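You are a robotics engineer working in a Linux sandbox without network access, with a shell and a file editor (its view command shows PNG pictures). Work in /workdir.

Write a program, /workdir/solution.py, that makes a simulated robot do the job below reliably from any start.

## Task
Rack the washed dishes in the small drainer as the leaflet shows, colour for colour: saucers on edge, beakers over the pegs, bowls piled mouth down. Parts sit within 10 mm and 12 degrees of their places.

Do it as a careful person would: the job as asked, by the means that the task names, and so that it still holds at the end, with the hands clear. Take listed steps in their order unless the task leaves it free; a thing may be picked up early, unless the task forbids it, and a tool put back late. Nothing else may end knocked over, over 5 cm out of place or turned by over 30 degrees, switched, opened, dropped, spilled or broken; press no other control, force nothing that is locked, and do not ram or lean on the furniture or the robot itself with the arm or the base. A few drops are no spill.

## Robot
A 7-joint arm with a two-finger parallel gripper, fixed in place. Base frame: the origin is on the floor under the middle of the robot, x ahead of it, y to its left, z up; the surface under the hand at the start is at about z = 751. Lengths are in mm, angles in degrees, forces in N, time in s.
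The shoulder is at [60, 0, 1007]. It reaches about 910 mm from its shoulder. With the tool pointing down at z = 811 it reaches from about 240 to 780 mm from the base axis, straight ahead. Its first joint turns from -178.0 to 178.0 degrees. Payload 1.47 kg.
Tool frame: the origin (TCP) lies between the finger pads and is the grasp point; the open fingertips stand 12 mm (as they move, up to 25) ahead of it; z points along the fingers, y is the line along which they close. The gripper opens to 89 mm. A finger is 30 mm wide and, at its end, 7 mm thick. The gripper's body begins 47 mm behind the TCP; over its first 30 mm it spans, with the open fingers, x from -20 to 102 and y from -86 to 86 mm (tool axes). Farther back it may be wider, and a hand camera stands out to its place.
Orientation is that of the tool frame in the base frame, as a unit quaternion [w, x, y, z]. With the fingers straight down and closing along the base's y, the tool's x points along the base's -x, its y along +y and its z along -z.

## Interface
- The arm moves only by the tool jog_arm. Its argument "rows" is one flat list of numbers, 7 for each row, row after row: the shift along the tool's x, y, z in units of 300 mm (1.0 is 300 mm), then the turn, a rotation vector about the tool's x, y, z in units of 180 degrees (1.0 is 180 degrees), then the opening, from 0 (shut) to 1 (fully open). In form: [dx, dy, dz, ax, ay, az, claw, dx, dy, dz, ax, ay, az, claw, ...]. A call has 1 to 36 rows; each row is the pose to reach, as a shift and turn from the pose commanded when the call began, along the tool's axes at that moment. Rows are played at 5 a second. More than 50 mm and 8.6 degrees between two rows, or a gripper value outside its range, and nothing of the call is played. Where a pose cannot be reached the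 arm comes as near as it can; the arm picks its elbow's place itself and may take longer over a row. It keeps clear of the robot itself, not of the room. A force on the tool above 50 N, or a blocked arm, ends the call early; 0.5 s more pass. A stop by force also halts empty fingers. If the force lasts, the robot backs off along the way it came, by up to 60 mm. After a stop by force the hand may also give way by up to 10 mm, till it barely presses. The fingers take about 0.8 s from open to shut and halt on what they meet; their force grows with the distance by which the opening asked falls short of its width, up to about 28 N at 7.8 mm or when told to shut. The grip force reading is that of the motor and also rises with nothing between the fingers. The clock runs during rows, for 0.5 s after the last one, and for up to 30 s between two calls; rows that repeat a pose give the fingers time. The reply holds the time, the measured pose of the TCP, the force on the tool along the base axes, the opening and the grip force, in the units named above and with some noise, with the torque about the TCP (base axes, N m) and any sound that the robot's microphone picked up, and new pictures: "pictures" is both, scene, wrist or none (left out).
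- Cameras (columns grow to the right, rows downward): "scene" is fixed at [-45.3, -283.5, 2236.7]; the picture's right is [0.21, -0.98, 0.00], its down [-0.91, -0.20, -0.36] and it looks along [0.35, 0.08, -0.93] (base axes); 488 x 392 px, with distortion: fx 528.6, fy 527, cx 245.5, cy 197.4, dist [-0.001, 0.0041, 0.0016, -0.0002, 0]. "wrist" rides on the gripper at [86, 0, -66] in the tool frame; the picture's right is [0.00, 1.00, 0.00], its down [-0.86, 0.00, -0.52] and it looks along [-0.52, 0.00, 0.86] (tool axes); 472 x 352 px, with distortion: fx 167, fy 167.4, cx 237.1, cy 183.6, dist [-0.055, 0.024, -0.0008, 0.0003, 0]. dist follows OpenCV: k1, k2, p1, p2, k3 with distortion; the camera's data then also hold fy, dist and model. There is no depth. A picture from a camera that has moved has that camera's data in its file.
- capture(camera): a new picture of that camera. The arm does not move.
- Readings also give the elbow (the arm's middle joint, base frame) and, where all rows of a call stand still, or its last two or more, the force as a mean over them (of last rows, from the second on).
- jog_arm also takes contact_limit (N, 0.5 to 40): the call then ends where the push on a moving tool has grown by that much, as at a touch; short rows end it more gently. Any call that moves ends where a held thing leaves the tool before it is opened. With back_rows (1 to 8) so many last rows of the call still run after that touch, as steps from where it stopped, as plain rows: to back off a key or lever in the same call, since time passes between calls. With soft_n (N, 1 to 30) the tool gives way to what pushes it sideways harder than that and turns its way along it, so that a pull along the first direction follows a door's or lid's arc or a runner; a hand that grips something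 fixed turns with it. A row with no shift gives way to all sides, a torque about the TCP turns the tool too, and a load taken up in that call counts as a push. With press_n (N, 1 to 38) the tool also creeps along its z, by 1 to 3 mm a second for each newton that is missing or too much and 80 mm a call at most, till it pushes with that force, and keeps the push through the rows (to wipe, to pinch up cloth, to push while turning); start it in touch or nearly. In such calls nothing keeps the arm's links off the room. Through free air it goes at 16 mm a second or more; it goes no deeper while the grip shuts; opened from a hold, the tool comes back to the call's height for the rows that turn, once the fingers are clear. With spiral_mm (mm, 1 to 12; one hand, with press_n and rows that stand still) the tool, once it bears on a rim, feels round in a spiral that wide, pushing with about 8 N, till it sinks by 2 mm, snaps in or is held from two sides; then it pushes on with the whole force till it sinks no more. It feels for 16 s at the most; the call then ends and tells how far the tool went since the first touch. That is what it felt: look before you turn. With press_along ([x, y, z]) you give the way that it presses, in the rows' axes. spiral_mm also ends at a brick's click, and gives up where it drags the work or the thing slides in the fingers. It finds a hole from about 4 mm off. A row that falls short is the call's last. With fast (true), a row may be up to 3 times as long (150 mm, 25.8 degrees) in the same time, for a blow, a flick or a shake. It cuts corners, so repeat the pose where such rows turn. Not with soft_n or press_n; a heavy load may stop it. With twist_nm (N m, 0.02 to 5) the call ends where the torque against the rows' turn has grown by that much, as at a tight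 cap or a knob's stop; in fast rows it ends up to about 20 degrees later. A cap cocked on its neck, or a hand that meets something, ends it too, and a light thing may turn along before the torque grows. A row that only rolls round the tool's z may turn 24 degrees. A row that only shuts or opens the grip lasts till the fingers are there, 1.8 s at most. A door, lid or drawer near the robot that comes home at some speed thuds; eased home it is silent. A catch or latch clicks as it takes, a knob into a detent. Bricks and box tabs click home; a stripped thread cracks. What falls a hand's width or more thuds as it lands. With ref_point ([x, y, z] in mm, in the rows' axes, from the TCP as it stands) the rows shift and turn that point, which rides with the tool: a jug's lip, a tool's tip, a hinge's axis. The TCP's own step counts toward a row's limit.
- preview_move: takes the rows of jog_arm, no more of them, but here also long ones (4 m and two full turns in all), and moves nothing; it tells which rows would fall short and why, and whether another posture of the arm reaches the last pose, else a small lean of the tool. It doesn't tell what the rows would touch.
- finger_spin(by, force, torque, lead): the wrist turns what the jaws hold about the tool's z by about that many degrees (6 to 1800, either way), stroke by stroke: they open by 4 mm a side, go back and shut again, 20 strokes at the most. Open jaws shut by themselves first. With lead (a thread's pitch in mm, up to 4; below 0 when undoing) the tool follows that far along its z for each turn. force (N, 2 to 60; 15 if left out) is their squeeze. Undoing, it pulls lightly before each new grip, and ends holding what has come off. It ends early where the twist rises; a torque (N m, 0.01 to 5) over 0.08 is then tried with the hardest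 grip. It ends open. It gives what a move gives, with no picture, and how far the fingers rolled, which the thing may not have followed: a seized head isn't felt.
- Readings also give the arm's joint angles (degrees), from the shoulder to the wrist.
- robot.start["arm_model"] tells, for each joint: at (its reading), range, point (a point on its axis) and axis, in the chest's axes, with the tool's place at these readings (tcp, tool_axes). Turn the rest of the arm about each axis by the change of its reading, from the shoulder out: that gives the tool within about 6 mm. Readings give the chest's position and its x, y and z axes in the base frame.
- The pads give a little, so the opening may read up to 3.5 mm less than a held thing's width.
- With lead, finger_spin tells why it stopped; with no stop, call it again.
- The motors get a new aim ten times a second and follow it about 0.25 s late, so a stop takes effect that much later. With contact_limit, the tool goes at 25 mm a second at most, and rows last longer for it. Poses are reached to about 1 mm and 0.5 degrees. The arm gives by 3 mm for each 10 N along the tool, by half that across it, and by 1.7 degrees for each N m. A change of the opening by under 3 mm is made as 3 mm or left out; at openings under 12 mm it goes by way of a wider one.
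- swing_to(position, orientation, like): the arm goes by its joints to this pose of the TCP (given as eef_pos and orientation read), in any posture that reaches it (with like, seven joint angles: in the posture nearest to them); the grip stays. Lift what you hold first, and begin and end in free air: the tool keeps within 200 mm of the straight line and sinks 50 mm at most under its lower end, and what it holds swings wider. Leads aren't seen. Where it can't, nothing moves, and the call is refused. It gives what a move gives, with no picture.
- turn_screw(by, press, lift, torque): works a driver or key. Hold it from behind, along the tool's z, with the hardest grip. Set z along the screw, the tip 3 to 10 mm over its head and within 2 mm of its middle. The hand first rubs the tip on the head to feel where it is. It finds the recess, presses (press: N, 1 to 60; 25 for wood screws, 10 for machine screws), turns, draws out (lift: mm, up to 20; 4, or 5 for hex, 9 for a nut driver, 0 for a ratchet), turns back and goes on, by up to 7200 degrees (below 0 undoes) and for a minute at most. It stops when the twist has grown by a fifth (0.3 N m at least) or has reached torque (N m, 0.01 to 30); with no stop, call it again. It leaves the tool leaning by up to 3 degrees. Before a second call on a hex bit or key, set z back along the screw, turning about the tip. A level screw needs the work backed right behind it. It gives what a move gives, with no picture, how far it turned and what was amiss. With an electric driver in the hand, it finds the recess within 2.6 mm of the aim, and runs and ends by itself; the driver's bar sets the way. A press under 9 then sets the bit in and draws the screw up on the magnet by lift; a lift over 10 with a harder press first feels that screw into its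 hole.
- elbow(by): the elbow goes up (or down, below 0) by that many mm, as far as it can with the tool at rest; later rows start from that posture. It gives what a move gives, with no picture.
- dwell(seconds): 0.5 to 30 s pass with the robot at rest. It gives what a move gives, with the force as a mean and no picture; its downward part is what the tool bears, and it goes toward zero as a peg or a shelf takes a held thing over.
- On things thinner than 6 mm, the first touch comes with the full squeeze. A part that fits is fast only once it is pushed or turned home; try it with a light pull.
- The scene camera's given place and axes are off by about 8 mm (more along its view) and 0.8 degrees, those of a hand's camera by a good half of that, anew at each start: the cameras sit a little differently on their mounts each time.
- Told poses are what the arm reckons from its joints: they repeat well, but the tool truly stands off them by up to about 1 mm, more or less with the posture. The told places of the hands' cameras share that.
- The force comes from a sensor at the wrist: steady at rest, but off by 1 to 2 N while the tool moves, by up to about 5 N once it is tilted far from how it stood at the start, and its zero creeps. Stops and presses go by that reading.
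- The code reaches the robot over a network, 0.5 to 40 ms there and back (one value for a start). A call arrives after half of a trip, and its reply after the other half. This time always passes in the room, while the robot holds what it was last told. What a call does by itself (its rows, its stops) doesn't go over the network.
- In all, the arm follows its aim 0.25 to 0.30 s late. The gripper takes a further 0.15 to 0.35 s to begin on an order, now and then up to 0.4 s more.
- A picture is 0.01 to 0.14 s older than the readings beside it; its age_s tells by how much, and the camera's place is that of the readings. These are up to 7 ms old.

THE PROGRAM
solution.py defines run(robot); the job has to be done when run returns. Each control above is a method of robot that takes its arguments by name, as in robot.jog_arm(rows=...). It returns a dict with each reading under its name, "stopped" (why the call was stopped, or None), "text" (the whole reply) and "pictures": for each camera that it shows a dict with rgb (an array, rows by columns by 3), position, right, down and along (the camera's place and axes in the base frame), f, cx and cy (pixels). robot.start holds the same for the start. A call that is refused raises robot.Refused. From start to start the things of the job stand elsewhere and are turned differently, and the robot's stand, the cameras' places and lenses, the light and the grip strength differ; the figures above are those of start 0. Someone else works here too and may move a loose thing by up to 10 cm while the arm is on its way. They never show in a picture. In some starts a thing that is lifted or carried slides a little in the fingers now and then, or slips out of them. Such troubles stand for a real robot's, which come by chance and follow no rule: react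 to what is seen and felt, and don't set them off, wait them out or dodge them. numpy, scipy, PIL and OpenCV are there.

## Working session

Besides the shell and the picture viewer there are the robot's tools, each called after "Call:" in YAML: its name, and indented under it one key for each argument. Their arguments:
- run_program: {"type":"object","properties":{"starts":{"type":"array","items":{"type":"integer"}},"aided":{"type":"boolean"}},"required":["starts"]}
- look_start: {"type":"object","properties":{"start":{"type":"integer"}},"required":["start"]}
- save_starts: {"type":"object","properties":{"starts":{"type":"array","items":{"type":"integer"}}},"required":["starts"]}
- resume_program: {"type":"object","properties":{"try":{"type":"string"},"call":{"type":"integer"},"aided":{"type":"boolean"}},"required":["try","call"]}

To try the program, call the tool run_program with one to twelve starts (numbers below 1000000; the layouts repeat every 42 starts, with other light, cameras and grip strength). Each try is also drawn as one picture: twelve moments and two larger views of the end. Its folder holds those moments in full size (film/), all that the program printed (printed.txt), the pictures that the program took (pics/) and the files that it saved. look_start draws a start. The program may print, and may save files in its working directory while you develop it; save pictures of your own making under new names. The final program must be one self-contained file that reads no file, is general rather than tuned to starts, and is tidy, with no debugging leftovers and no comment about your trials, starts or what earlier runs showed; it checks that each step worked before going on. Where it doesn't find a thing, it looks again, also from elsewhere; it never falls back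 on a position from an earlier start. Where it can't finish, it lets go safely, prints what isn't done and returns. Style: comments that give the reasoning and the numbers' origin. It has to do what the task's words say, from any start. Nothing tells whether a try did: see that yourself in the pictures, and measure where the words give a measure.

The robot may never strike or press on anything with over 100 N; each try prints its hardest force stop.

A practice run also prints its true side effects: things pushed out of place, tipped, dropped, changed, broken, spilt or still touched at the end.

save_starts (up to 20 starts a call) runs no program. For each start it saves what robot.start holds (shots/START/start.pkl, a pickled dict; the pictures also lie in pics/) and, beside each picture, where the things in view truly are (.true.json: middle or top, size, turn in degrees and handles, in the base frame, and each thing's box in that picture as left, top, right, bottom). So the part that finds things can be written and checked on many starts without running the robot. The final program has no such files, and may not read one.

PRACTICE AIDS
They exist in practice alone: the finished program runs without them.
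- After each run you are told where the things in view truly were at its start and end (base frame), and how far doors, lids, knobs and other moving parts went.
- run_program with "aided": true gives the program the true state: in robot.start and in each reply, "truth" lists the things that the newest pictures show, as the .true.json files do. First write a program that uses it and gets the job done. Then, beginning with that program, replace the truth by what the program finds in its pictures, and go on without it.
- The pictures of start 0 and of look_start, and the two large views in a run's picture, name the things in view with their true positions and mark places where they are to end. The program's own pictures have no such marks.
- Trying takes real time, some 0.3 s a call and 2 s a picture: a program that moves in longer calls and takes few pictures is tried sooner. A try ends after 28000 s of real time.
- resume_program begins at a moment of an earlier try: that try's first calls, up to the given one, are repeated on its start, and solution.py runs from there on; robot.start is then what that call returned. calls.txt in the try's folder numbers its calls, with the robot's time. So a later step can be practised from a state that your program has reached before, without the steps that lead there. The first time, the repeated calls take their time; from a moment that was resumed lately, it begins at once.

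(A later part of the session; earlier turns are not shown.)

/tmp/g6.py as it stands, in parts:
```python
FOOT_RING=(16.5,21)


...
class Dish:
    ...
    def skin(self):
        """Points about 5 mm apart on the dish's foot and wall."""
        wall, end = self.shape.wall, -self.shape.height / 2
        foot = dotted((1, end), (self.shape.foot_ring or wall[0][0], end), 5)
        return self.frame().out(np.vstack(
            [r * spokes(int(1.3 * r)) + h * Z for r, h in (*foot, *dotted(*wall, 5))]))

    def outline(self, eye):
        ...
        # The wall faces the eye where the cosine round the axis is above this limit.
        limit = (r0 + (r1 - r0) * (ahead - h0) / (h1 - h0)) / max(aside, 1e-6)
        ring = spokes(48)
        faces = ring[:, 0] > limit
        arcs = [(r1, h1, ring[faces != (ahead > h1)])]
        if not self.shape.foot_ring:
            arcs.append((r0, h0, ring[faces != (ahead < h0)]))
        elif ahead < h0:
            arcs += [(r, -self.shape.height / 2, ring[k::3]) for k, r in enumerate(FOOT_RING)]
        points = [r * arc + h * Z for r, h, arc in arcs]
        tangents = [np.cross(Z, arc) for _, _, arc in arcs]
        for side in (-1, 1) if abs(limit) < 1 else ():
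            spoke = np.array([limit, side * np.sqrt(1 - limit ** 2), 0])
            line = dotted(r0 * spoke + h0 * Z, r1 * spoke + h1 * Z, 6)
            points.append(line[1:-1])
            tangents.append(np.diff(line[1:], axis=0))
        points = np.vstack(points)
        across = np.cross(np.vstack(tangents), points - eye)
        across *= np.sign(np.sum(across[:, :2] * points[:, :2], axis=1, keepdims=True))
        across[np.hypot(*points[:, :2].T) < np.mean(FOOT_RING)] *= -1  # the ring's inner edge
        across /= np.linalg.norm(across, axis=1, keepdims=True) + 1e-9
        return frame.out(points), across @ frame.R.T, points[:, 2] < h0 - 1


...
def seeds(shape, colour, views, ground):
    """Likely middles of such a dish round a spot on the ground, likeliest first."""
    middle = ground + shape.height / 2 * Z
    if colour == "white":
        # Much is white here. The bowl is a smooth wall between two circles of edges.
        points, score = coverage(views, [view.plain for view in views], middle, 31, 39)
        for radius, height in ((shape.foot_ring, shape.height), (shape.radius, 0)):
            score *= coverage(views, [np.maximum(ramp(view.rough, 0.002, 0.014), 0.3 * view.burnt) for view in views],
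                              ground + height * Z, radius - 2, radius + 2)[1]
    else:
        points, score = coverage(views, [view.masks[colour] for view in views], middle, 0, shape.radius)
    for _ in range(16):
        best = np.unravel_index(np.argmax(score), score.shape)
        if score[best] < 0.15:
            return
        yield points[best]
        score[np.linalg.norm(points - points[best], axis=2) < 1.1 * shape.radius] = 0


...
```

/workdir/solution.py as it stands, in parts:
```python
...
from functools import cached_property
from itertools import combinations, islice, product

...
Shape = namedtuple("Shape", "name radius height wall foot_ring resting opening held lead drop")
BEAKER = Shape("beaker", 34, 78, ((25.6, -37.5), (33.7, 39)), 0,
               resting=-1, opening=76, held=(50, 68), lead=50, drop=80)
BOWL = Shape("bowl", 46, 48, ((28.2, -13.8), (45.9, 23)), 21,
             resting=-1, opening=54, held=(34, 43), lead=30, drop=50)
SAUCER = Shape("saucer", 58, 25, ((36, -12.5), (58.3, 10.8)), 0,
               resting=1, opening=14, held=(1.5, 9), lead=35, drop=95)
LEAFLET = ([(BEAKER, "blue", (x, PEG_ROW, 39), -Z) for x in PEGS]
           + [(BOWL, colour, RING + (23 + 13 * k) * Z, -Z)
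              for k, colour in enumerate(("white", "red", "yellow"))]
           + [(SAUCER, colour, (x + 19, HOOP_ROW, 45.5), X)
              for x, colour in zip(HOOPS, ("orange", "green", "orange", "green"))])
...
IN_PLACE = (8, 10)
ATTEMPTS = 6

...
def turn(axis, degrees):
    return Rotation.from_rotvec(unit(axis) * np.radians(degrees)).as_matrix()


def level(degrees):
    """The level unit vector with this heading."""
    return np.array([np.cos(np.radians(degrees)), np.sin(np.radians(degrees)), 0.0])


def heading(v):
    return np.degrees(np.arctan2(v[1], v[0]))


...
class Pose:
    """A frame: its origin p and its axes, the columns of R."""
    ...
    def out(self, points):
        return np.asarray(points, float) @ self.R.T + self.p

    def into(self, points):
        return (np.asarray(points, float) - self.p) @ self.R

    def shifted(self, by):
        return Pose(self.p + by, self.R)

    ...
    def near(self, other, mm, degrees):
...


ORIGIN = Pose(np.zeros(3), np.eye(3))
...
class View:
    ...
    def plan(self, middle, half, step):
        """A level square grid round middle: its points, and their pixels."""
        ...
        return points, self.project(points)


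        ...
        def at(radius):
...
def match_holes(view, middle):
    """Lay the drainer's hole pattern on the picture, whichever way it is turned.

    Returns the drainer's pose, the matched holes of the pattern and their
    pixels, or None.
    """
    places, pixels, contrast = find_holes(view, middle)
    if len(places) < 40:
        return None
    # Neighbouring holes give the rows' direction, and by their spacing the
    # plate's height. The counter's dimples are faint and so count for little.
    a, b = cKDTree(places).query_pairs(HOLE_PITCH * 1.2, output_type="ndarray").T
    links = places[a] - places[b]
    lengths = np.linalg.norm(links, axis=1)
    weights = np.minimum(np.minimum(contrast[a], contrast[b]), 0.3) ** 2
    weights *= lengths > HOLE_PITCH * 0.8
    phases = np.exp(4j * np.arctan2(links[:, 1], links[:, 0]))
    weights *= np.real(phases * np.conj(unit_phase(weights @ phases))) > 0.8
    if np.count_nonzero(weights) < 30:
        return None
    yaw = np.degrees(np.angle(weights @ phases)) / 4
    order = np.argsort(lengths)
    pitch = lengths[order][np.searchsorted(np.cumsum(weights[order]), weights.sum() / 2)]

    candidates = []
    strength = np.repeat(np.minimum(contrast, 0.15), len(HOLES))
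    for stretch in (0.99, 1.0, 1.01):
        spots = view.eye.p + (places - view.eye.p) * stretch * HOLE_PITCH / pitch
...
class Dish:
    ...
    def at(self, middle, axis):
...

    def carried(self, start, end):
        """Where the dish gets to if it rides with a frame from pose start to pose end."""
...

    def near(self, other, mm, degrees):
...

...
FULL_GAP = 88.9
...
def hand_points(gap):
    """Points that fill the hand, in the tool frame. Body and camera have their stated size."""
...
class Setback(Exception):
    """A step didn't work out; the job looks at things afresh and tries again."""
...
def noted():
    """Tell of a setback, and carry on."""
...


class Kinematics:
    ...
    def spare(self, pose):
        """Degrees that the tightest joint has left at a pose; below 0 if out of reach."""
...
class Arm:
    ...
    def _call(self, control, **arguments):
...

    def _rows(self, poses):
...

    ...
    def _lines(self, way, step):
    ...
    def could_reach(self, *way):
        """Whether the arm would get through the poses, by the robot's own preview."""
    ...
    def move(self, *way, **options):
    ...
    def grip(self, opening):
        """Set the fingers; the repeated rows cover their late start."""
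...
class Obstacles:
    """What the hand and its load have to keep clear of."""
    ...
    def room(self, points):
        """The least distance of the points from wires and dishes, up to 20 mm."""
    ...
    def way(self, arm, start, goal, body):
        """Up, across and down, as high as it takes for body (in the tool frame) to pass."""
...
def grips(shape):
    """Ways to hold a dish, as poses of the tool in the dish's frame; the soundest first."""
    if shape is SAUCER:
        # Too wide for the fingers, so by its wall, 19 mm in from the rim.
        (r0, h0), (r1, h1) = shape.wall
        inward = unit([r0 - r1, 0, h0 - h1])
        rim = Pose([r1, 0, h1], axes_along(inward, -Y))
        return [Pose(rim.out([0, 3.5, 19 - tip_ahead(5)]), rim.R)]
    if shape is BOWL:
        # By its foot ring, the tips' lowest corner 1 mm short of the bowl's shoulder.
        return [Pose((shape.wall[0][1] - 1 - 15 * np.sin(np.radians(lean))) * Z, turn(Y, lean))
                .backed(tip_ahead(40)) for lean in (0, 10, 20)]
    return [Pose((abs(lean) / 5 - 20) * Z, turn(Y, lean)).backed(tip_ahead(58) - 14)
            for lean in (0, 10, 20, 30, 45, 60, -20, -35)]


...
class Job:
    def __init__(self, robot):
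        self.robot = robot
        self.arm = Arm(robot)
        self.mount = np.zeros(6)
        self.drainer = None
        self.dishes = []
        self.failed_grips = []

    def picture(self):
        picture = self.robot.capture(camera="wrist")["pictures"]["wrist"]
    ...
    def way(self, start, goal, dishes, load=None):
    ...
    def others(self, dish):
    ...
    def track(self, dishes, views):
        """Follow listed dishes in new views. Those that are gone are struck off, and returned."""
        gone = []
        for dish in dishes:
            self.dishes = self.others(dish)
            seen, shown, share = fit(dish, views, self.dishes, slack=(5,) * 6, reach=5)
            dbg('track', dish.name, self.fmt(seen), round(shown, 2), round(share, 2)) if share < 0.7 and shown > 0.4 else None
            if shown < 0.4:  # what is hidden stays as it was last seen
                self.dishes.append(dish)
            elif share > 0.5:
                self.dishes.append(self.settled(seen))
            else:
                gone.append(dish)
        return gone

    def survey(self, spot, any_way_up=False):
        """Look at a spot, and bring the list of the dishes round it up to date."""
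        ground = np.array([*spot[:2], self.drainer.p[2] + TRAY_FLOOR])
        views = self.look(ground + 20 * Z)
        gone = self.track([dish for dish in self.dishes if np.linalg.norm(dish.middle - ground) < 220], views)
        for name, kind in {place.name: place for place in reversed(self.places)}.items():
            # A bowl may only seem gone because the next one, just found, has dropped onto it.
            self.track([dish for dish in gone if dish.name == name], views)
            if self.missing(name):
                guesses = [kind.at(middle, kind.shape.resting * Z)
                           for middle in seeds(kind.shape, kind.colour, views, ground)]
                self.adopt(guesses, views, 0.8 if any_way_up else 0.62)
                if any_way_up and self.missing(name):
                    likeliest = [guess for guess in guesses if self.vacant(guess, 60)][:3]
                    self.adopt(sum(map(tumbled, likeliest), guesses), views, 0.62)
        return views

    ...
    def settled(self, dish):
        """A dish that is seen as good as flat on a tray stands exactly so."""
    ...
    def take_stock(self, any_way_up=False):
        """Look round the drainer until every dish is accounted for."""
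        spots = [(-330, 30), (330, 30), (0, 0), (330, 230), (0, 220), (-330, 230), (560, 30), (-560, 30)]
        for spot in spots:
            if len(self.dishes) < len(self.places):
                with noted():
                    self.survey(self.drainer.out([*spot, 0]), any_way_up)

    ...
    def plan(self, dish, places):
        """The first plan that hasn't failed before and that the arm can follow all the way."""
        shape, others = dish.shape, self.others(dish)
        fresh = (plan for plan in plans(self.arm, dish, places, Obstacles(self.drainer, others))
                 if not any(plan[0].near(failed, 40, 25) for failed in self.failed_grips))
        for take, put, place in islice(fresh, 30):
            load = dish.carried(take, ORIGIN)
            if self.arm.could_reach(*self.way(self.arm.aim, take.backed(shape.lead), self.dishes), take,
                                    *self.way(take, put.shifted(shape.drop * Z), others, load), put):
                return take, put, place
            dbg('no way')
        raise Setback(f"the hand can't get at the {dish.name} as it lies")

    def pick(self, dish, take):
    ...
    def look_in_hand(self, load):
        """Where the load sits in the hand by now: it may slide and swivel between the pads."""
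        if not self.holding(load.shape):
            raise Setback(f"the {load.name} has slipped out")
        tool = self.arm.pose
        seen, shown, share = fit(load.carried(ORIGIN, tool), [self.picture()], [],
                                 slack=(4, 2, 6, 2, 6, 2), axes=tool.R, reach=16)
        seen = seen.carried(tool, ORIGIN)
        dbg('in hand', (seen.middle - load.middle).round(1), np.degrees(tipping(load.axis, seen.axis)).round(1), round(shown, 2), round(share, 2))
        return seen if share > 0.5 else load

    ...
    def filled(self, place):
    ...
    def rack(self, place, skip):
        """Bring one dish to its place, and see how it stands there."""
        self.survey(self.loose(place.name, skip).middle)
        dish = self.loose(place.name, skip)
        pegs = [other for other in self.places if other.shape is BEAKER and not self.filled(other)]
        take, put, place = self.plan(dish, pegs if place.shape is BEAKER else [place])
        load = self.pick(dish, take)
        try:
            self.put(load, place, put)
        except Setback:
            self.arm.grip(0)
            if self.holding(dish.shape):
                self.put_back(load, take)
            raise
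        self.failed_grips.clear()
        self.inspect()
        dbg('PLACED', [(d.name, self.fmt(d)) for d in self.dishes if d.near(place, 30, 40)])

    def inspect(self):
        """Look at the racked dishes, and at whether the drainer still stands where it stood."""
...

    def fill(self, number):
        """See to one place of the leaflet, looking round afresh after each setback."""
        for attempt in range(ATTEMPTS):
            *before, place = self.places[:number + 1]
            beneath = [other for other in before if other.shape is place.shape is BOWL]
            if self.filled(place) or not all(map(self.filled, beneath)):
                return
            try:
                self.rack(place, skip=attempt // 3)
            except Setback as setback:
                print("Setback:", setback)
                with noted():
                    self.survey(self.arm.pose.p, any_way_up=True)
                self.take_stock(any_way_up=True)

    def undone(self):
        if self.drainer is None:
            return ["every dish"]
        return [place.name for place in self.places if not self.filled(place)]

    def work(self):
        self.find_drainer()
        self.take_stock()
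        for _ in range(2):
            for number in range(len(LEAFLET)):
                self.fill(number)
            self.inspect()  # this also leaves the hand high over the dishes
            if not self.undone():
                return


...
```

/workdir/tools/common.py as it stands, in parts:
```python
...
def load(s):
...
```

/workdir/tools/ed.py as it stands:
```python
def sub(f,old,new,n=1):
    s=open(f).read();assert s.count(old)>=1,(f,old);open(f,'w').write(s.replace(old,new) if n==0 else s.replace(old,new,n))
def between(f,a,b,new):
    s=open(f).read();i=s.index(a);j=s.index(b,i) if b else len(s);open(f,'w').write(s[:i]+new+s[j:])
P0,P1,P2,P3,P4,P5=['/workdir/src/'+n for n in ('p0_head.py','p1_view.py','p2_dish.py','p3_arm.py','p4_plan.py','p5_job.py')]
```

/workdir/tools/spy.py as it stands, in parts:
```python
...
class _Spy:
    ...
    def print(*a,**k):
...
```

```bash
cd /workdir && python - <<'E'
import sys;sys.path.insert(0,'/workdir/tools')
from ed import *
open(P2,'w').write(open('/tmp/g6.py').read().replace('FOOT_RING=(16.5,21)\n',''))
sub(P2,'enumerate(FOOT_RING)','enumerate(self.shape.foot_ring)')
sub(P2,'''        across[np.hypot(*points[:, :2].T) < np.mean(FOOT_RING)] *= -1  # the ring's inner edge''','''        across[np.hypot(*points[:, :2].T) < sum(self.shape.foot_ring) / 2] *= -1  # the ring's inner edge''')
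sub(P2,'(self.shape.foot_ring or wall[0][0], end)','(max(self.shape.foot_ring, default=wall[0][0]), end)')
sub(P2,'((shape.foot_ring, shape.height), (shape.radius, 0))','((np.mean(shape.foot_ring), shape.height), (shape.radius, 0))')
sub(P0,'(33.7, 39)), 0,','(33.7, 39)), (),');sub(P0,'(58.3, 10.8)), 0,','(58.3, 10.8)), (),');sub(P0,'(45.9, 23)), 21,','(45.9, 23)), (16.5, 21),')
sub(P5,'0.8 if any_way_up else 0.62','0.8 if any_way_up else 0.6')
sub(P5,'elif share > 0.5:','elif share > 0.55:')
sub(P5,'return seen if share > 0.5 else load','return seen if share > 0.45 else load')
sub(P5,'''        for spot in spots:
''','''        aside = next(self.asides)  # glare or a mistake isn't met twice from the same viewpoint
        for spot in spots:
''')
sub(P5,'self.drainer.out([*spot, 0]), any_way_up','self.drainer.out([*spot, 0] + aside), any_way_up')
sub(P5,'''        self.failed_grips = []
''','''        self.failed_grips = []
        self.asides = cycle([0 * X, 50 * X, -50 * Y, -50 * X, 30 * Y])
''')
sub(P0,'combinations, islice','combinations, cycle, islice')
E
cat > tools/drop.py <<'E'

# ---- development only: let go on the way, to test the recovery
_put=Job.put
def _dropping(self,load,place,pose):
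    if not hasattr(self,'rng'): self.rng=np.random.default_rng(int(abs(self.drainer.p).sum()*10));self.last=False
    if not self.last and self.rng.random()<DROP[load.shape.name]:
        arm=self.arm;self.last=True
        poses=arm._lines(self.way(arm.aim,pose.shifted(load.shape.drop*Z),self.dishes,load),40);n=len(poses)
        k=int(self.rng.integers(3,min(n,32)));poses=(poses+[poses[-1]]*3)[:k+3]
        rows=np.reshape(arm._rows(poses),(-1,7));rows[k:,6]=(arm.gap+14)/FULL_GAP
        arm._call(self.robot.jog_arm,rows=rows.ravel().tolist());arm.aim=arm.pose
        raise Setback(f'TEST DROP {load.name} at {k}/{n} {self.drainer.into(arm.pose.p).round()}')
    self.last=False
    return _put(self,load,place,pose)
Job.put=_dropping
DROP=dict(beaker=.35,bowl=.35,saucer=.35)
E
(cd tools; python t10.py | head -3); cat src/p*.py tools/drop.py tools/spy.py > solution.py; python -c "import solution"; rm -rf runs/014* runs/015*
```

```text
true 120 [0.59 0.75 0.87 0.95 0.97] [0.11 0.23 0.81 1.72 2.88] [-0.55 -0.2   1.5   3.15  4.31] [0.02 0.09 0.29 0.88 1.81] [(0.59, 0), (0.67, 3), (0.67, 25), (0.68, 25), (0.71, 25)]
miss [] ranks [118   2] []
false [(0.49, 5), (0.49, 26), (0.48, 5), (0.48, 25), (0.48, 2), (0.47, 5)]
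```

Call:
run_program:
  starts: [28,29,42,43,44,45]
  aided: true

```text
start 28: the program ran to its end; ended at 613 s after 418 calls; force stops 0; side effects: none; picture: runs/020_start28/film.png
truly, at the start (base frame, mm): small steel drainer middle [336.0, 396.0, 790.0], turned -40.0 degrees; orange saucer middle [3.0, 621.0, 762.0], turned -40.0 degrees; green saucer middle [111.0, 532.0, 762.0], turned 0.0 degrees; orange saucer middle [205.0, 646.0, 762.0], turned 40.0 degrees; green saucer middle [98.0, 735.0, 762.0], turned 80.0 degrees; blue beaker middle [622.0, 341.0, 788.0], turned -41.0 degrees; blue beaker middle [689.0, 284.0, 788.0], turned -16.0 degrees; blue beaker middle [755.0, 227.0, 788.0], turned 9.0 degrees; blue beaker middle [690.0, 151.0, 788.0], turned 34.0 degrees; white dip bowl middle [571.0, 240.0, 772.0], turned -41.0 degrees; red dip bowl middle [493.0, 167.0, 772.0], turned -41.0 degrees; yellow dip bowl middle [598.0, 84.0, 772.0], turned -41.0 degrees; grey tray middle [104.0, 633.0, 752.0], turned -40.0 degrees
truly, at the end (base frame, mm): small steel drainer middle [336.0, 396.0, 790.0], turned -40.0 degrees; orange saucer middle [253.0, 390.0, 813.0], turned -131.0 degrees; green saucer middle [282.0, 366.0, 813.0], turned -130.0 degrees; orange saucer middle [196.0, 438.0, 812.0], turned 33.0 degrees; green saucer middle [224.0, 414.0, 813.0], turned 49.0 degrees; blue beaker middle [273.0, 522.0, 808.0], turned -5.0 degrees; blue beaker middle [341.0, 464.0, 808.0], turned 66.0 degrees; blue beaker middle [471.0, 357.0, 808.0], turned -20.0 degrees; blue beaker middle [405.0, 412.0, 808.0], turned 34.0 degrees; red dip bowl middle [372.0, 296.0, 805.0], turned -22.0 degrees; yellow dip bowl middle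 [372.0, 297.0, 818.0], turned 2.0 degrees; cream tray middle [617.0, 201.0, 752.0], turned -41.0 degrees
Setback: TEST DROP blue beaker at 19/20 [-43.  56. 147.]
Setback: TEST DROP blue beaker at 7/16 [261.  91. 144.]
Setback: stopped in row 7: the held thing left the tool; the commanded pose is now the measured one
Setback: stopped in row 5: the held thing left the tool; the commanded pose is now the measured one
Setback: TEST DROP yellow bowl at 6/16 [265. -64. 143.]
Setback: TEST DROP green saucer at 22/31 [-113.  -65.  230.]
Setback: the green saucer doesn't go down into its place
Setback: TEST DROP green saucer at 4/37 [-186. -110.  206.]
All dishes are racked.

start 29: the program ran to its end; ended at 585 s after 430 calls; force stops 0; side effects: none; picture: runs/020_start29/film.png
truly, at the start (base frame, mm): small steel drainer middle [401.0, 4.0, 797.0], turned -83.0 degrees; orange saucer middle [315.0, 397.0, 769.0], turned -83.0 degrees; green saucer middle [332.0, 258.0, 769.0], turned -43.0 degrees; orange saucer middle [479.0, 275.0, 769.0], turned -3.0 degrees; green saucer middle [462.0, 414.0, 769.0], turned 37.0 degrees; blue beaker middle [571.0, -234.0, 796.0], turned -85.0 degrees; blue beaker middle [579.0, -322.0, 796.0], turned -60.0 degrees; blue beaker middle [586.0, -410.0, 796.0], turned -35.0 degrees; blue beaker middle [486.0, -418.0, 796.0], turned -10.0 degrees; white dip bowl middle [464.0, -271.0, 780.0], turned -85.0 degrees; red dip bowl middle [357.0, -268.0, 780.0], turned -85.0 degrees; yellow dip bowl middle [374.0, -401.0, 780.0], turned -85.0 degrees; grey tray middle [397.0, 336.0, 759.0], turned -83.0 degrees
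truly, at the end (base frame, mm): small steel drainer middle [401.0, 4.0, 797.0], turned -83.0 degrees; orange saucer middle [336.0, 57.0, 821.0], turned -173.0 degrees; green saucer middle [331.0, 95.0, 821.0], turned -169.0 degrees; orange saucer middle [327.0, 133.0, 821.0], turned 178.0 degrees; green saucer middle [340.0, 19.0, 821.0], turned 6.0 degrees; blue beaker middle [441.0, 138.0, 816.0], turned -40.0 degrees; blue beaker middle [451.0, 53.0, 816.0], turned 14.0 degrees; blue beaker middle [692.0, -404.0, 783.0], turned 135.0 degrees; blue beaker middle [461.0, -32.0, 816.0], turned 5.0 degrees; white dip bowl middle [358.0, -94.0, 800.0], turned -70.0 degrees; red dip bowl middle [357.0, -94.0, 813.0], turned -56.0 degrees; yellow dip bowl middle [357.0, -93.0, 826.0], turned -49.0 degrees; grey tray middle [397.0, 336.0, 759.0], turned -83.0 degrees
Setback: TEST DROP blue beaker at 3/20 [308. 132. 147.]
Setback: TEST DROP blue beaker at 4/16 [367. 119. 146.]
Setback: the hand can't get at the blue beaker as it lies
Setback: the hand can't get at the blue beaker as it lies
Setback: the hand can't get at the blue beaker as it lies
Setback: the hand can't get at the blue beaker as it lies
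Setback: the hand can't get at the blue beaker as it lies
Setback: TEST DROP yellow bowl at 6/16 [264. -64. 143.]
Setback: the hand can't get at the blue beaker as it lies
Setback: the hand can't get at the blue beaker as it lies
Setback: the hand can't get at the blue beaker as it lies
Setback: the hand can't get at the blue beaker as it lies
Setback: the hand can't get at the blue beaker as it lies
Setback: the hand can't get at the blue beaker as it lies
Not racked: blue beaker.

start 42: the program ran to its end; ended at 483 s after 321 calls; force stops 0; side effects: none; picture: runs/020_start42/film.png
truly, at the start (base frame, mm): small steel drainer middle [364.0, -154.0, 804.0], turned -101.0 degrees; orange saucer middle [402.0, 247.0, 776.0], turned -101.0 degrees; green saucer middle [375.0, 109.0, 776.0], turned -61.0 degrees; orange saucer middle [520.0, 81.0, 776.0], turned -21.0 degrees; green saucer middle [547.0, 218.0, 776.0], turned 19.0 degrees; blue beaker middle [456.0, -431.0, 802.0], turned -102.0 degrees; blue beaker middle [437.0, -517.0, 802.0], turned -77.0 degrees; blue beaker middle [419.0, -603.0, 802.0], turned -52.0 degrees; blue beaker middle [321.0, -582.0, 802.0], turned -27.0 degrees; white dip bowl middle [343.0, -435.0, 786.0], turned -102.0 degrees; red dip bowl middle [242.0, -400.0, 786.0], turned -102.0 degrees; yellow dip bowl middle [219.0, -533.0, 786.0], turned -102.0 degrees
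truly, at the end (base frame, mm): small steel drainer middle [364.0, -154.0, 804.0], turned -101.0 degrees; orange saucer middle [319.0, -84.0, 827.0], turned 175.0 degrees; green saucer middle [326.0, -46.0, 827.0], turned -11.0 degrees; orange saucer middle [333.0, -9.0, 827.0], turned 155.0 degrees; green saucer middle [311.0, -121.0, 827.0], turned -12.0 degrees; blue beaker middle [443.0, -38.0, 822.0], turned -56.0 degrees; blue beaker middle [427.0, -122.0, 822.0], turned -62.0 degrees; blue beaker middle [394.0, -291.0, 822.0], turned -52.0 degrees; blue beaker middle [410.0, -207.0, 822.0], turned -12.0 degrees; yellow dip bowl middle [294.0, -234.0, 832.0], turned -72.0 degrees; cream tray middle [330.0, -494.0, 765.0], turned -102.0 degrees
Setback: TEST DROP blue beaker at 18/19 [-129.   57.  146.]
Setback: the red bowl isn't where it was
Setback: TEST DROP red bowl at 9/12 [ 91. -53. 125.]
Setback: TEST DROP orange saucer at 18/32 [-189.  -69.  241.]
Setback: the fingers met something on their way to the orange saucer
All dishes are racked.

start 43: the program ran to its end; ended at 570 s after 388 calls; force stops 0; side effects: none; picture: runs/020_start43/film.png
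truly, at the start (base frame, mm): small steel drainer middle [296.0, 412.0, 791.0], turned -31.0 degrees; orange saucer middle [-68.0, 581.0, 763.0], turned -31.0 degrees; green saucer middle [53.0, 510.0, 763.0], turned 9.0 degrees; orange saucer middle [128.0, 638.0, 763.0], turned 49.0 degrees; green saucer middle [7.0, 709.0, 763.0], turned 89.0 degrees; blue beaker middle [599.0, 413.0, 789.0], turned -34.0 degrees; blue beaker middle [672.0, 364.0, 789.0], turned -9.0 degrees; blue beaker middle [745.0, 314.0, 789.0], turned 16.0 degrees; blue beaker middle [689.0, 231.0, 789.0], turned 41.0 degrees; white dip bowl middle [561.0, 306.0, 773.0], turned -34.0 degrees; red dip bowl middle [491.0, 225.0, 773.0], turned -34.0 degrees; yellow dip bowl middle [605.0, 155.0, 773.0], turned -34.0 degrees; cream tray middle [610.0, 273.0, 753.0], turned -34.0 degrees
truly, at the end (base frame, mm): small steel drainer middle [296.0, 412.0, 791.0], turned -31.0 degrees; orange saucer middle [215.0, 392.0, 814.0], turned -126.0 degrees; green saucer middle [182.0, 412.0, 814.0], turned -119.0 degrees; orange saucer middle [150.0, 431.0, 814.0], turned 51.0 degrees; green saucer middle [248.0, 373.0, 814.0], turned -122.0 degrees; blue beaker middle [216.0, 526.0, 809.0], turned 10.0 degrees; blue beaker middle [287.0, 482.0, 809.0], turned 65.0 degrees; blue beaker middle [436.0, 395.0, 809.0], turned 0.0 degrees; blue beaker middle [362.0, 439.0, 809.0], turned 56.0 degrees; white dip bowl middle [348.0, 319.0, 793.0], turned -26.0 degrees; yellow dip bowl middle [348.0, 319.0, 819.0], turned -6.0 degrees; cream tray middle [610.0, 273.0, 753.0], turned -34.0 degrees
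Setback: the blue beaker isn't where it was
Setback: TEST DROP white bowl at 6/15 [187.  -6. 163.]
Setback: TEST DROP red bowl at 4/11 [178. -58. 133.]
Setback: stopped in row 5: the held thing left the tool; the commanded pose is now the measured one
Setback: TEST DROP orange saucer at 25/38 [-116.  -64.  240.]
Setback: TEST DROP green saucer at 22/34 [-96. -33. 239.]
All dishes are racked.

start 44: the program ran to its end; ended at 519 s after 359 calls; force stops 0; side effects: none; picture: runs/020_start44/film.png
truly, at the start (base frame, mm): small steel drainer middle [411.0, -26.0, 788.0], turned -90.0 degrees; orange saucer middle [370.0, 374.0, 760.0], turned -90.0 degrees; green saucer middle [371.0, 234.0, 760.0], turned -50.0 degrees; orange saucer middle [519.0, 235.0, 760.0], turned -10.0 degrees; green saucer middle [518.0, 375.0, 760.0], turned 30.0 degrees; blue beaker middle [563.0, -272.0, 787.0], turned -90.0 degrees; blue beaker middle [564.0, -360.0, 787.0], turned -65.0 degrees; blue beaker middle [564.0, -448.0, 787.0], turned -40.0 degrees; blue beaker middle [464.0, -448.0, 787.0], turned -15.0 degrees; white dip bowl middle [453.0, -300.0, 771.0], turned -90.0 degrees; red dip bowl middle [347.0, -289.0, 771.0], turned -90.0 degrees; yellow dip bowl middle [354.0, -423.0, 771.0], turned -90.0 degrees; grey tray middle [444.0, 305.0, 750.0], turned -90.0 degrees
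truly, at the end (base frame, mm): small steel drainer middle [411.0, -26.0, 788.0], turned -90.0 degrees; orange saucer middle [353.0, 34.0, 812.0], turned -179.0 degrees; green saucer middle [353.0, 72.0, 812.0], turned -177.0 degrees; orange saucer middle [353.0, 110.0, 812.0], turned 159.0 degrees; green saucer middle [354.0, -4.0, 812.0], turned 0.0 degrees; blue beaker middle [466.0, 104.0, 807.0], turned -67.0 degrees; blue beaker middle [467.0, 19.0, 807.0], turned -64.0 degrees; blue beaker middle [468.0, -154.0, 807.0], turned -24.0 degrees; blue beaker middle [467.0, -68.0, 807.0], turned 0.0 degrees; white dip bowl middle [357.0, -118.0, 791.0], turned -70.0 degrees; red dip bowl middle [358.0, -117.0, 804.0], turned -75.0 degrees; yellow dip bowl middle [358.0, -115.0, 817.0], turned -55.0 degrees; cream tray middle [454.0, -360.0, 750.0], turned -90.0 degrees
Setback: TEST DROP blue beaker at 5/19 [160. 128. 157.]
Setback: TEST DROP blue beaker at 5/18 [411.  49. 156.]
Setback: stopped in row 6: the held thing left the tool; the commanded pose is now the measured one
Setback: TEST DROP orange saucer at 14/28 [-210.    5.  195.]
All dishes are racked.

start 45: the program ran to its end; ended at 501 s after 320 calls; force stops 0; side effects: none; picture: runs/020_start45/film.png
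truly, at the start (base frame, mm): small steel drainer middle [375.0, 109.0, 789.0], turned -87.0 degrees; orange saucer middle [314.0, 506.0, 761.0], turned -87.0 degrees; green saucer middle [321.0, 367.0, 761.0], turned -47.0 degrees; orange saucer middle [469.0, 375.0, 761.0], turned -7.0 degrees; green saucer middle [461.0, 515.0, 761.0], turned 33.0 degrees; blue beaker middle [538.0, -129.0, 788.0], turned -87.0 degrees; blue beaker middle [543.0, -217.0, 788.0], turned -62.0 degrees; blue beaker middle [548.0, -305.0, 788.0], turned -37.0 degrees; blue beaker middle [448.0, -310.0, 788.0], turned -12.0 degrees; white dip bowl middle [430.0, -163.0, 772.0], turned -87.0 degrees; red dip bowl middle [324.0, -157.0, 772.0], turned -87.0 degrees; yellow dip bowl middle [337.0, -291.0, 772.0], turned -87.0 degrees; cream tray middle [433.0, -223.0, 751.0], turned -87.0 degrees
truly, at the end (base frame, mm): small steel drainer middle [375.0, 109.0, 789.0], turned -87.0 degrees; orange saucer middle [313.0, 166.0, 813.0], turned -176.0 degrees; green saucer middle [311.0, 204.0, 813.0], turned -175.0 degrees; orange saucer middle [309.0, 242.0, 813.0], turned -1.0 degrees; green saucer middle [315.0, 128.0, 813.0], turned 2.0 degrees; blue beaker middle [422.0, 242.0, 808.0], turned -27.0 degrees; blue beaker middle [428.0, 155.0, 808.0], turned 13.0 degrees; blue beaker middle [438.0, -16.0, 808.0], turned -39.0 degrees; blue beaker middle [433.0, 69.0, 808.0], turned 78.0 degrees; white dip bowl middle [326.0, 13.0, 792.0], turned -72.0 degrees; red dip bowl middle [326.0, 14.0, 805.0], turned 154.0 degrees; yellow dip bowl middle [326.0, 14.0, 818.0], turned -42.0 degrees; cream tray middle [433.0, -223.0, 751.0], turned -87.0 degrees
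Setback: TEST DROP blue beaker at 6/16 [294. 108. 146.]
Setback: TEST DROP white bowl at 31/39 [106. -46. 165.]
All dishes are racked.
```

```bash
cd /workdir/tools && python rep.py 020 | grep -v "can't get\|hover\|in hand" | cut -c1-120 | head -90; grep "PLACED.*saucer" ../runs/020_start{28,42,44}/trace.txt | cut -c1-130 | grep "(\[-13"
```

```text
020_start42 1/0 0/0 1/0 1/0 1/0 1/0 1/0 4/2 4/2 3/2 3/3 | elbow 1111 swings 6 noway 0 t 482.7
     39 # Setback: TEST DROP blue beaker at 18/19 [-129.   57.  146.]
     44 . found blue beaker ([-128.0, 55.8, 38.8], [-0.0, 0.0, -1.0]) 0.99
     145 # Setback: the red bowl isn't where it was
     150 . found red bowl ([271.1, 25.2, 4.4], [0.0, -0.0, -1.0]) 0.91
     163 # Setback: TEST DROP red bowl at 9/12 [ 91. -53. 125.]
     168 . found red bowl ([92.0, -53.8, 36.5], [-0.0, 0.0, -1.0]) 0.94
     250 # Setback: TEST DROP orange saucer at 18/32 [-189.  -69.  241.]
     255 . found orange saucer ([-220.0, -66.3, -2.0], [-0.13, 0.0, 0.99]) 0.97
     265 # Setback: the fingers met something on their way to the orange saucer
020_start45 2/0 1/0 1/0 1/0 1/0 1/0 1/0 4/3 4/1 4/2 4/2 | elbow 1125 swings 2 noway 0 t 501.3
     107 # Setback: TEST DROP blue beaker at 6/16 [294. 108. 146.]
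     112 . found blue beaker ([349.3, 127.5, 19.0], [0.0, 0.0, -1.0]) 1.0
     147 # Setback: TEST DROP white bowl at 31/39 [106. -46. 165.]
     152 . found white bowl ([113.5, -37.8, 32.4], [-0.11, -0.08, -0.99]) 0.74
020_start44 0/0 1/0 1/0 1/0 2/0 1/0 3/0 4/2 3/2 3/1 3/1 | elbow 1031 swings 7 noway 0 t 519.3
     39 # Setback: TEST DROP blue beaker at 5/19 [160. 128. 157.]
     45 . found blue beaker ([213.4, 156.1, 25.1], [-0.23, -0.0, -0.97]) 0.97
     104 # Setback: TEST DROP blue beaker at 5/18 [411.  49. 156.]
     109 . found blue beaker ([424.8, 50.3, 18.7], [0.0, -0.0, -1.0]) 0.99
     213 # Setback: stopped in row 6: the held thing left the tool; the commanded pose is now the measured one
     218 . found yellow bowl ([408.2, -59.8, 3.8], [0.0, -0.0, -1.0]) 0.97
     253 # Setback: TEST DROP orange saucer at 14/28 [-210.    5.  195.]
     258 . found orange saucer ([-225.5, 58.0, -1.5], [-0.1, 0.14, 0.99]) 0.93
020_start29 1/0 0/0 0/0 86/0 1/0 1/0 1/0 4/2 4/2 3/1 3/2 | elbow 1080 swings 5 noway 0 t 585.1
     62 # Setback: TEST DROP blue beaker at 3/20 [308. 132. 147.]
     67 . found blue beaker ([344.2, 139.5, 18.5], [0.0, 0.0, -1.0]) 0.99
     125 # Setback: TEST DROP blue beaker at 4/16 [367. 119. 146.]
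     130 . found blue beaker ([438.2, 242.8, 6.9], [0.59, -0.8, 0.11]) 0.82
     239 # Setback: TEST DROP yellow bowl at 6/16 [264. -64. 143.]
     244 . found yellow bowl ([323.7, -55.0, 4.8], [0.0, 0.0, -1.0]) 0.98
020_start43 3/0 0/0 1/0 1/0 1/0 1/0 1/0 3/5 3/2 3/1 3/2 | elbow 1133 swings 7 noway 0 t 570.1
     102 # Setback: the blue beaker isn't where it was
     107 . found blue beaker ([340.0, 115.7, 19.2], [-0.0, 0.0, -1.0]) 0.99
     142 # Setback: TEST DROP white bowl at 6/15 [187.  -6. 163.]
     147 . found white bowl ([236.9, 34.0, 8.6], [-0.11, 0.01, -0.99]) 0.96
     184 # Setback: TEST DROP red bowl at 4/11 [178. -58. 133.]
     189 . found red bowl ([243.7, -55.0, 3.5], [-0.0, 0.0, -1.0]) 0.87
     225 # Setback: stopped in row 5: the held thing left the tool; the commanded pose is now the measured one
     230 . found yellow bowl ([381.5, -61.7, 4.2], [-0.0, 0.0, -1.0]) 0.98
     311 # Setback: TEST DROP orange saucer at 25/38 [-116.  -64.  240.]
     317 . found orange saucer ([-192.8, -48.8, 11.0], [-0.6, -0.04, 0.8]) 0.99
     355 # Setback: TEST DROP green saucer at 22/34 [-96. -33. 239.]
     360 . found green saucer ([-247.7, 119.9, -7.4], [0.01, -0.0, 1.0]) 1.0
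020_start28 1/0 4/0 1/0 1/0 1/0 1/0 1/0 3/8 3/2 3/3 3/2 | elbow 1071 swings 2 noway 0 t 613.2
     60 # Setback: TEST DROP blue beaker at 19/20 [-43.  56. 147.]
     65 . found blue beaker ([-40.0, 54.6, 38.9], [-0.0, 0.0, -1.0]) 0.99
     100 # Setback: TEST DROP blue beaker at 7/16 [261.  91. 144.]
     105 . found blue beaker ([333.0, 112.9, 18.8], [0.0, -0.0, -1.0]) 1.0
     140 # Setback: stopped in row 7: the held thing left the tool; the commanded pose is now the measured one
     145 . found white bowl ([271.9, 28.0, 5.0], [-0.0, -0.0, -1.0]) 0.9
     180 # Setback: stopped in row 5: the held thing left the tool; the commanded pose is now the measured one
     185 . found red bowl ([254.1, -71.0, 3.6], [-0.0, 0.0, -1.0]) 0.98
     220 # Setback: TEST DROP yellow bowl at 6/16 [265. -64. 143.]
     225 . found yellow bowl ([354.8, -80.8, 4.9], [0.0, 0.0, -1.0]) 0.89
     284 # Setback: TEST DROP green saucer at 22/31 [-113.  -65.  230.]
     289 . found green saucer ([-198.2, -53.7, 4.7], [-0.4, 0.01, 0.91]) 0.95
     304 . touch [-0.7 -0.2 44.1] [0.0, -1.3, 1.4]
     309 . touch [ 0.2  0.2 43.6] [0.3, -1.1, 1.0]
     314 . touch [ 0.2  0.  44. ] [-0.3, -1.5, 1.8]
     321 # Setback: the green saucer doesn't go down into its place
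     326 . found green saucer ([-206.1, -58.1, 0.6], [-0.26, -0.01, 0.97]) 0.94
     338 # Setback: TEST DROP green saucer at 4/37 [-186. -110.  206.]
     343 . found green saucer ([-220.6, -80.7, -0.1], [-0.16, 0.13, 0.98]) 0.98
../runs/020_start28/trace.txt:   . PLACED [('orange saucer', ([-136.2, -57.3, 43.9], [1.0, -0.0, 0.02]))]
../runs/020_start42/trace.txt:   . PLACED [('orange saucer', ([-135.7, -57.2, 44.2], [1.0, -0.0, 0.02]))]
../runs/020_start44/trace.txt:   . PLACED [('orange saucer', ([-136.0, -56.7, 44.0], [1.0, -0.0, 0.03]))]
```

```bash
cd /workdir && python - <<'E'
import sys;sys.path.insert(0,'/workdir/tools')
from ed import *
sub(P4,'(0, 10, 20, 30, 45, 60, -20, -35)','(0, 10, 20, 30, 45, 60, -20, -35, 90, -90, 135)')
sub(P5,'''        raise Setback(f"the hand can't get at the {dish.name} as it lies")
''','''        return None

    def stopovers(self, dish):
        """Where a fallen beaker can be laid with its foot toward the robot, for a better grip."""
        if dish.shape is not BEAKER or dish.axis[2] < -0.7:
            return []
        obstacles = Obstacles(self.drainer, self.others(dish))
        # On its side, its middle is 30 mm up and its axis rises by the wall's taper.
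        lying = [dish.at(spot + 30 * Z, level(heading(spot - self.arm.model.shoulder) + aside) + 0.1 * Z)
                 for aside in (0, -45, 45) for spot in self.vacated]
        return [place for place in lying if obstacles.room(place.skin) > 8 and not dish.near(place, 30, 30)]
''')
sub(P5,'''        self.failed_grips = []
''','''        self.failed_grips = []
        self.vacated = []
''')
sub(P5,'''        self.dishes = self.others(dish)
        return seen.carried''','''        self.dishes = self.others(dish)
        if self.settled(dish) is not dish:
            self.vacated.append(dish.middle - shape.height / 2 * Z)
        return seen.carried''')
sub(P5,'''        take, put, place = self.plan(dish, pegs if place.shape is BEAKER else [place])
''','''        plan = (self.plan(dish, pegs if dish.shape is BEAKER else [place])
                or self.plan(dish, self.stopovers(dish)))
        if plan is None:
            raise Setback(f"the hand can't get at the {dish.name} as it lies")
        take, put, place = plan
''')
between(P5,'    def fill(self','    def undone','''    def next_place(self, attempts):
        """The number of the leaflet's first empty place that is still worth an attempt, or None."""
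        places = self.places
        for number, place in enumerate(places):
            beneath = [other for other in places[:number] if other.shape is place.shape is BOWL]
            if attempts[number] < ATTEMPTS and not self.filled(place) and all(map(self.filled, beneath)):
                return number
        return None

    def recover(self):
        """See how things stand after a setback: under the hand, round about, and in the drainer."""
        with noted():
            self.survey(self.arm.pose.p, any_way_up=True)
        with noted():
            self.inspect()
        self.take_stock(any_way_up=True)

''')
between(P5,'        for _ in range(2):\n            for number','\n\ndef run','''        attempts = [0] * len(LEAFLET)
        while (number := self.next_place(attempts)) is not None:
            try:
                # After three attempts with one dish, its like gets a turn.
                self.rack(self.places[number], skip=attempts[number] // 3)
            except Setback as setback:
                print("Setback:", setback)
                self.recover()
            attempts[number] += 1
''')
sub(P0,'ATTEMPTS = 6','ATTEMPTS = 8')
E
cat > tools/drop2.py <<'E'

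# ---- development only: lay beakers down awkwardly, to test the recovery
_put=Job.put
def _laying(self,load,place,pose):
    if not hasattr(self,'rng'): self.rng=np.random.default_rng(int(abs(self.drainer.p).sum()*10))
    arm=self.arm
    if load.shape is BEAKER and load.carried(ORIGIN,arm.pose).axis[2]<-.99 and self.rng.random()<.8:
        here=load.carried(ORIGIN,arm.pose).middle;arm.move(arm.aim.shifted(130*Z))
        for _ in range(20):
            R=turn(level(self.rng.uniform(0,360)),self.rng.uniform(50,65))@arm.aim.R
            goal=Pose(here+self.drainer.R@[-20,-20,95]-R@load.middle,R)
            if arm.model.spare(goal)>10 and arm.could_reach(goal) and goal.out(hand_points(76))[:,2].min()>here[2]+50: break
        arm.move(goal);arm.grip(80)
        raise Setback(f'TEST DROP')
    return _put(self,load,place,pose)
Job.put=_laying
_next=Job.next_place
Job.next_place=lambda s,a:(lambda n:n if n is not None and n<4 else None)(_next(s,a))
E
cat src/p*.py tools/drop2.py tools/spy.py > solution.py; python -c "import solution"
```

```text
(no output)
```

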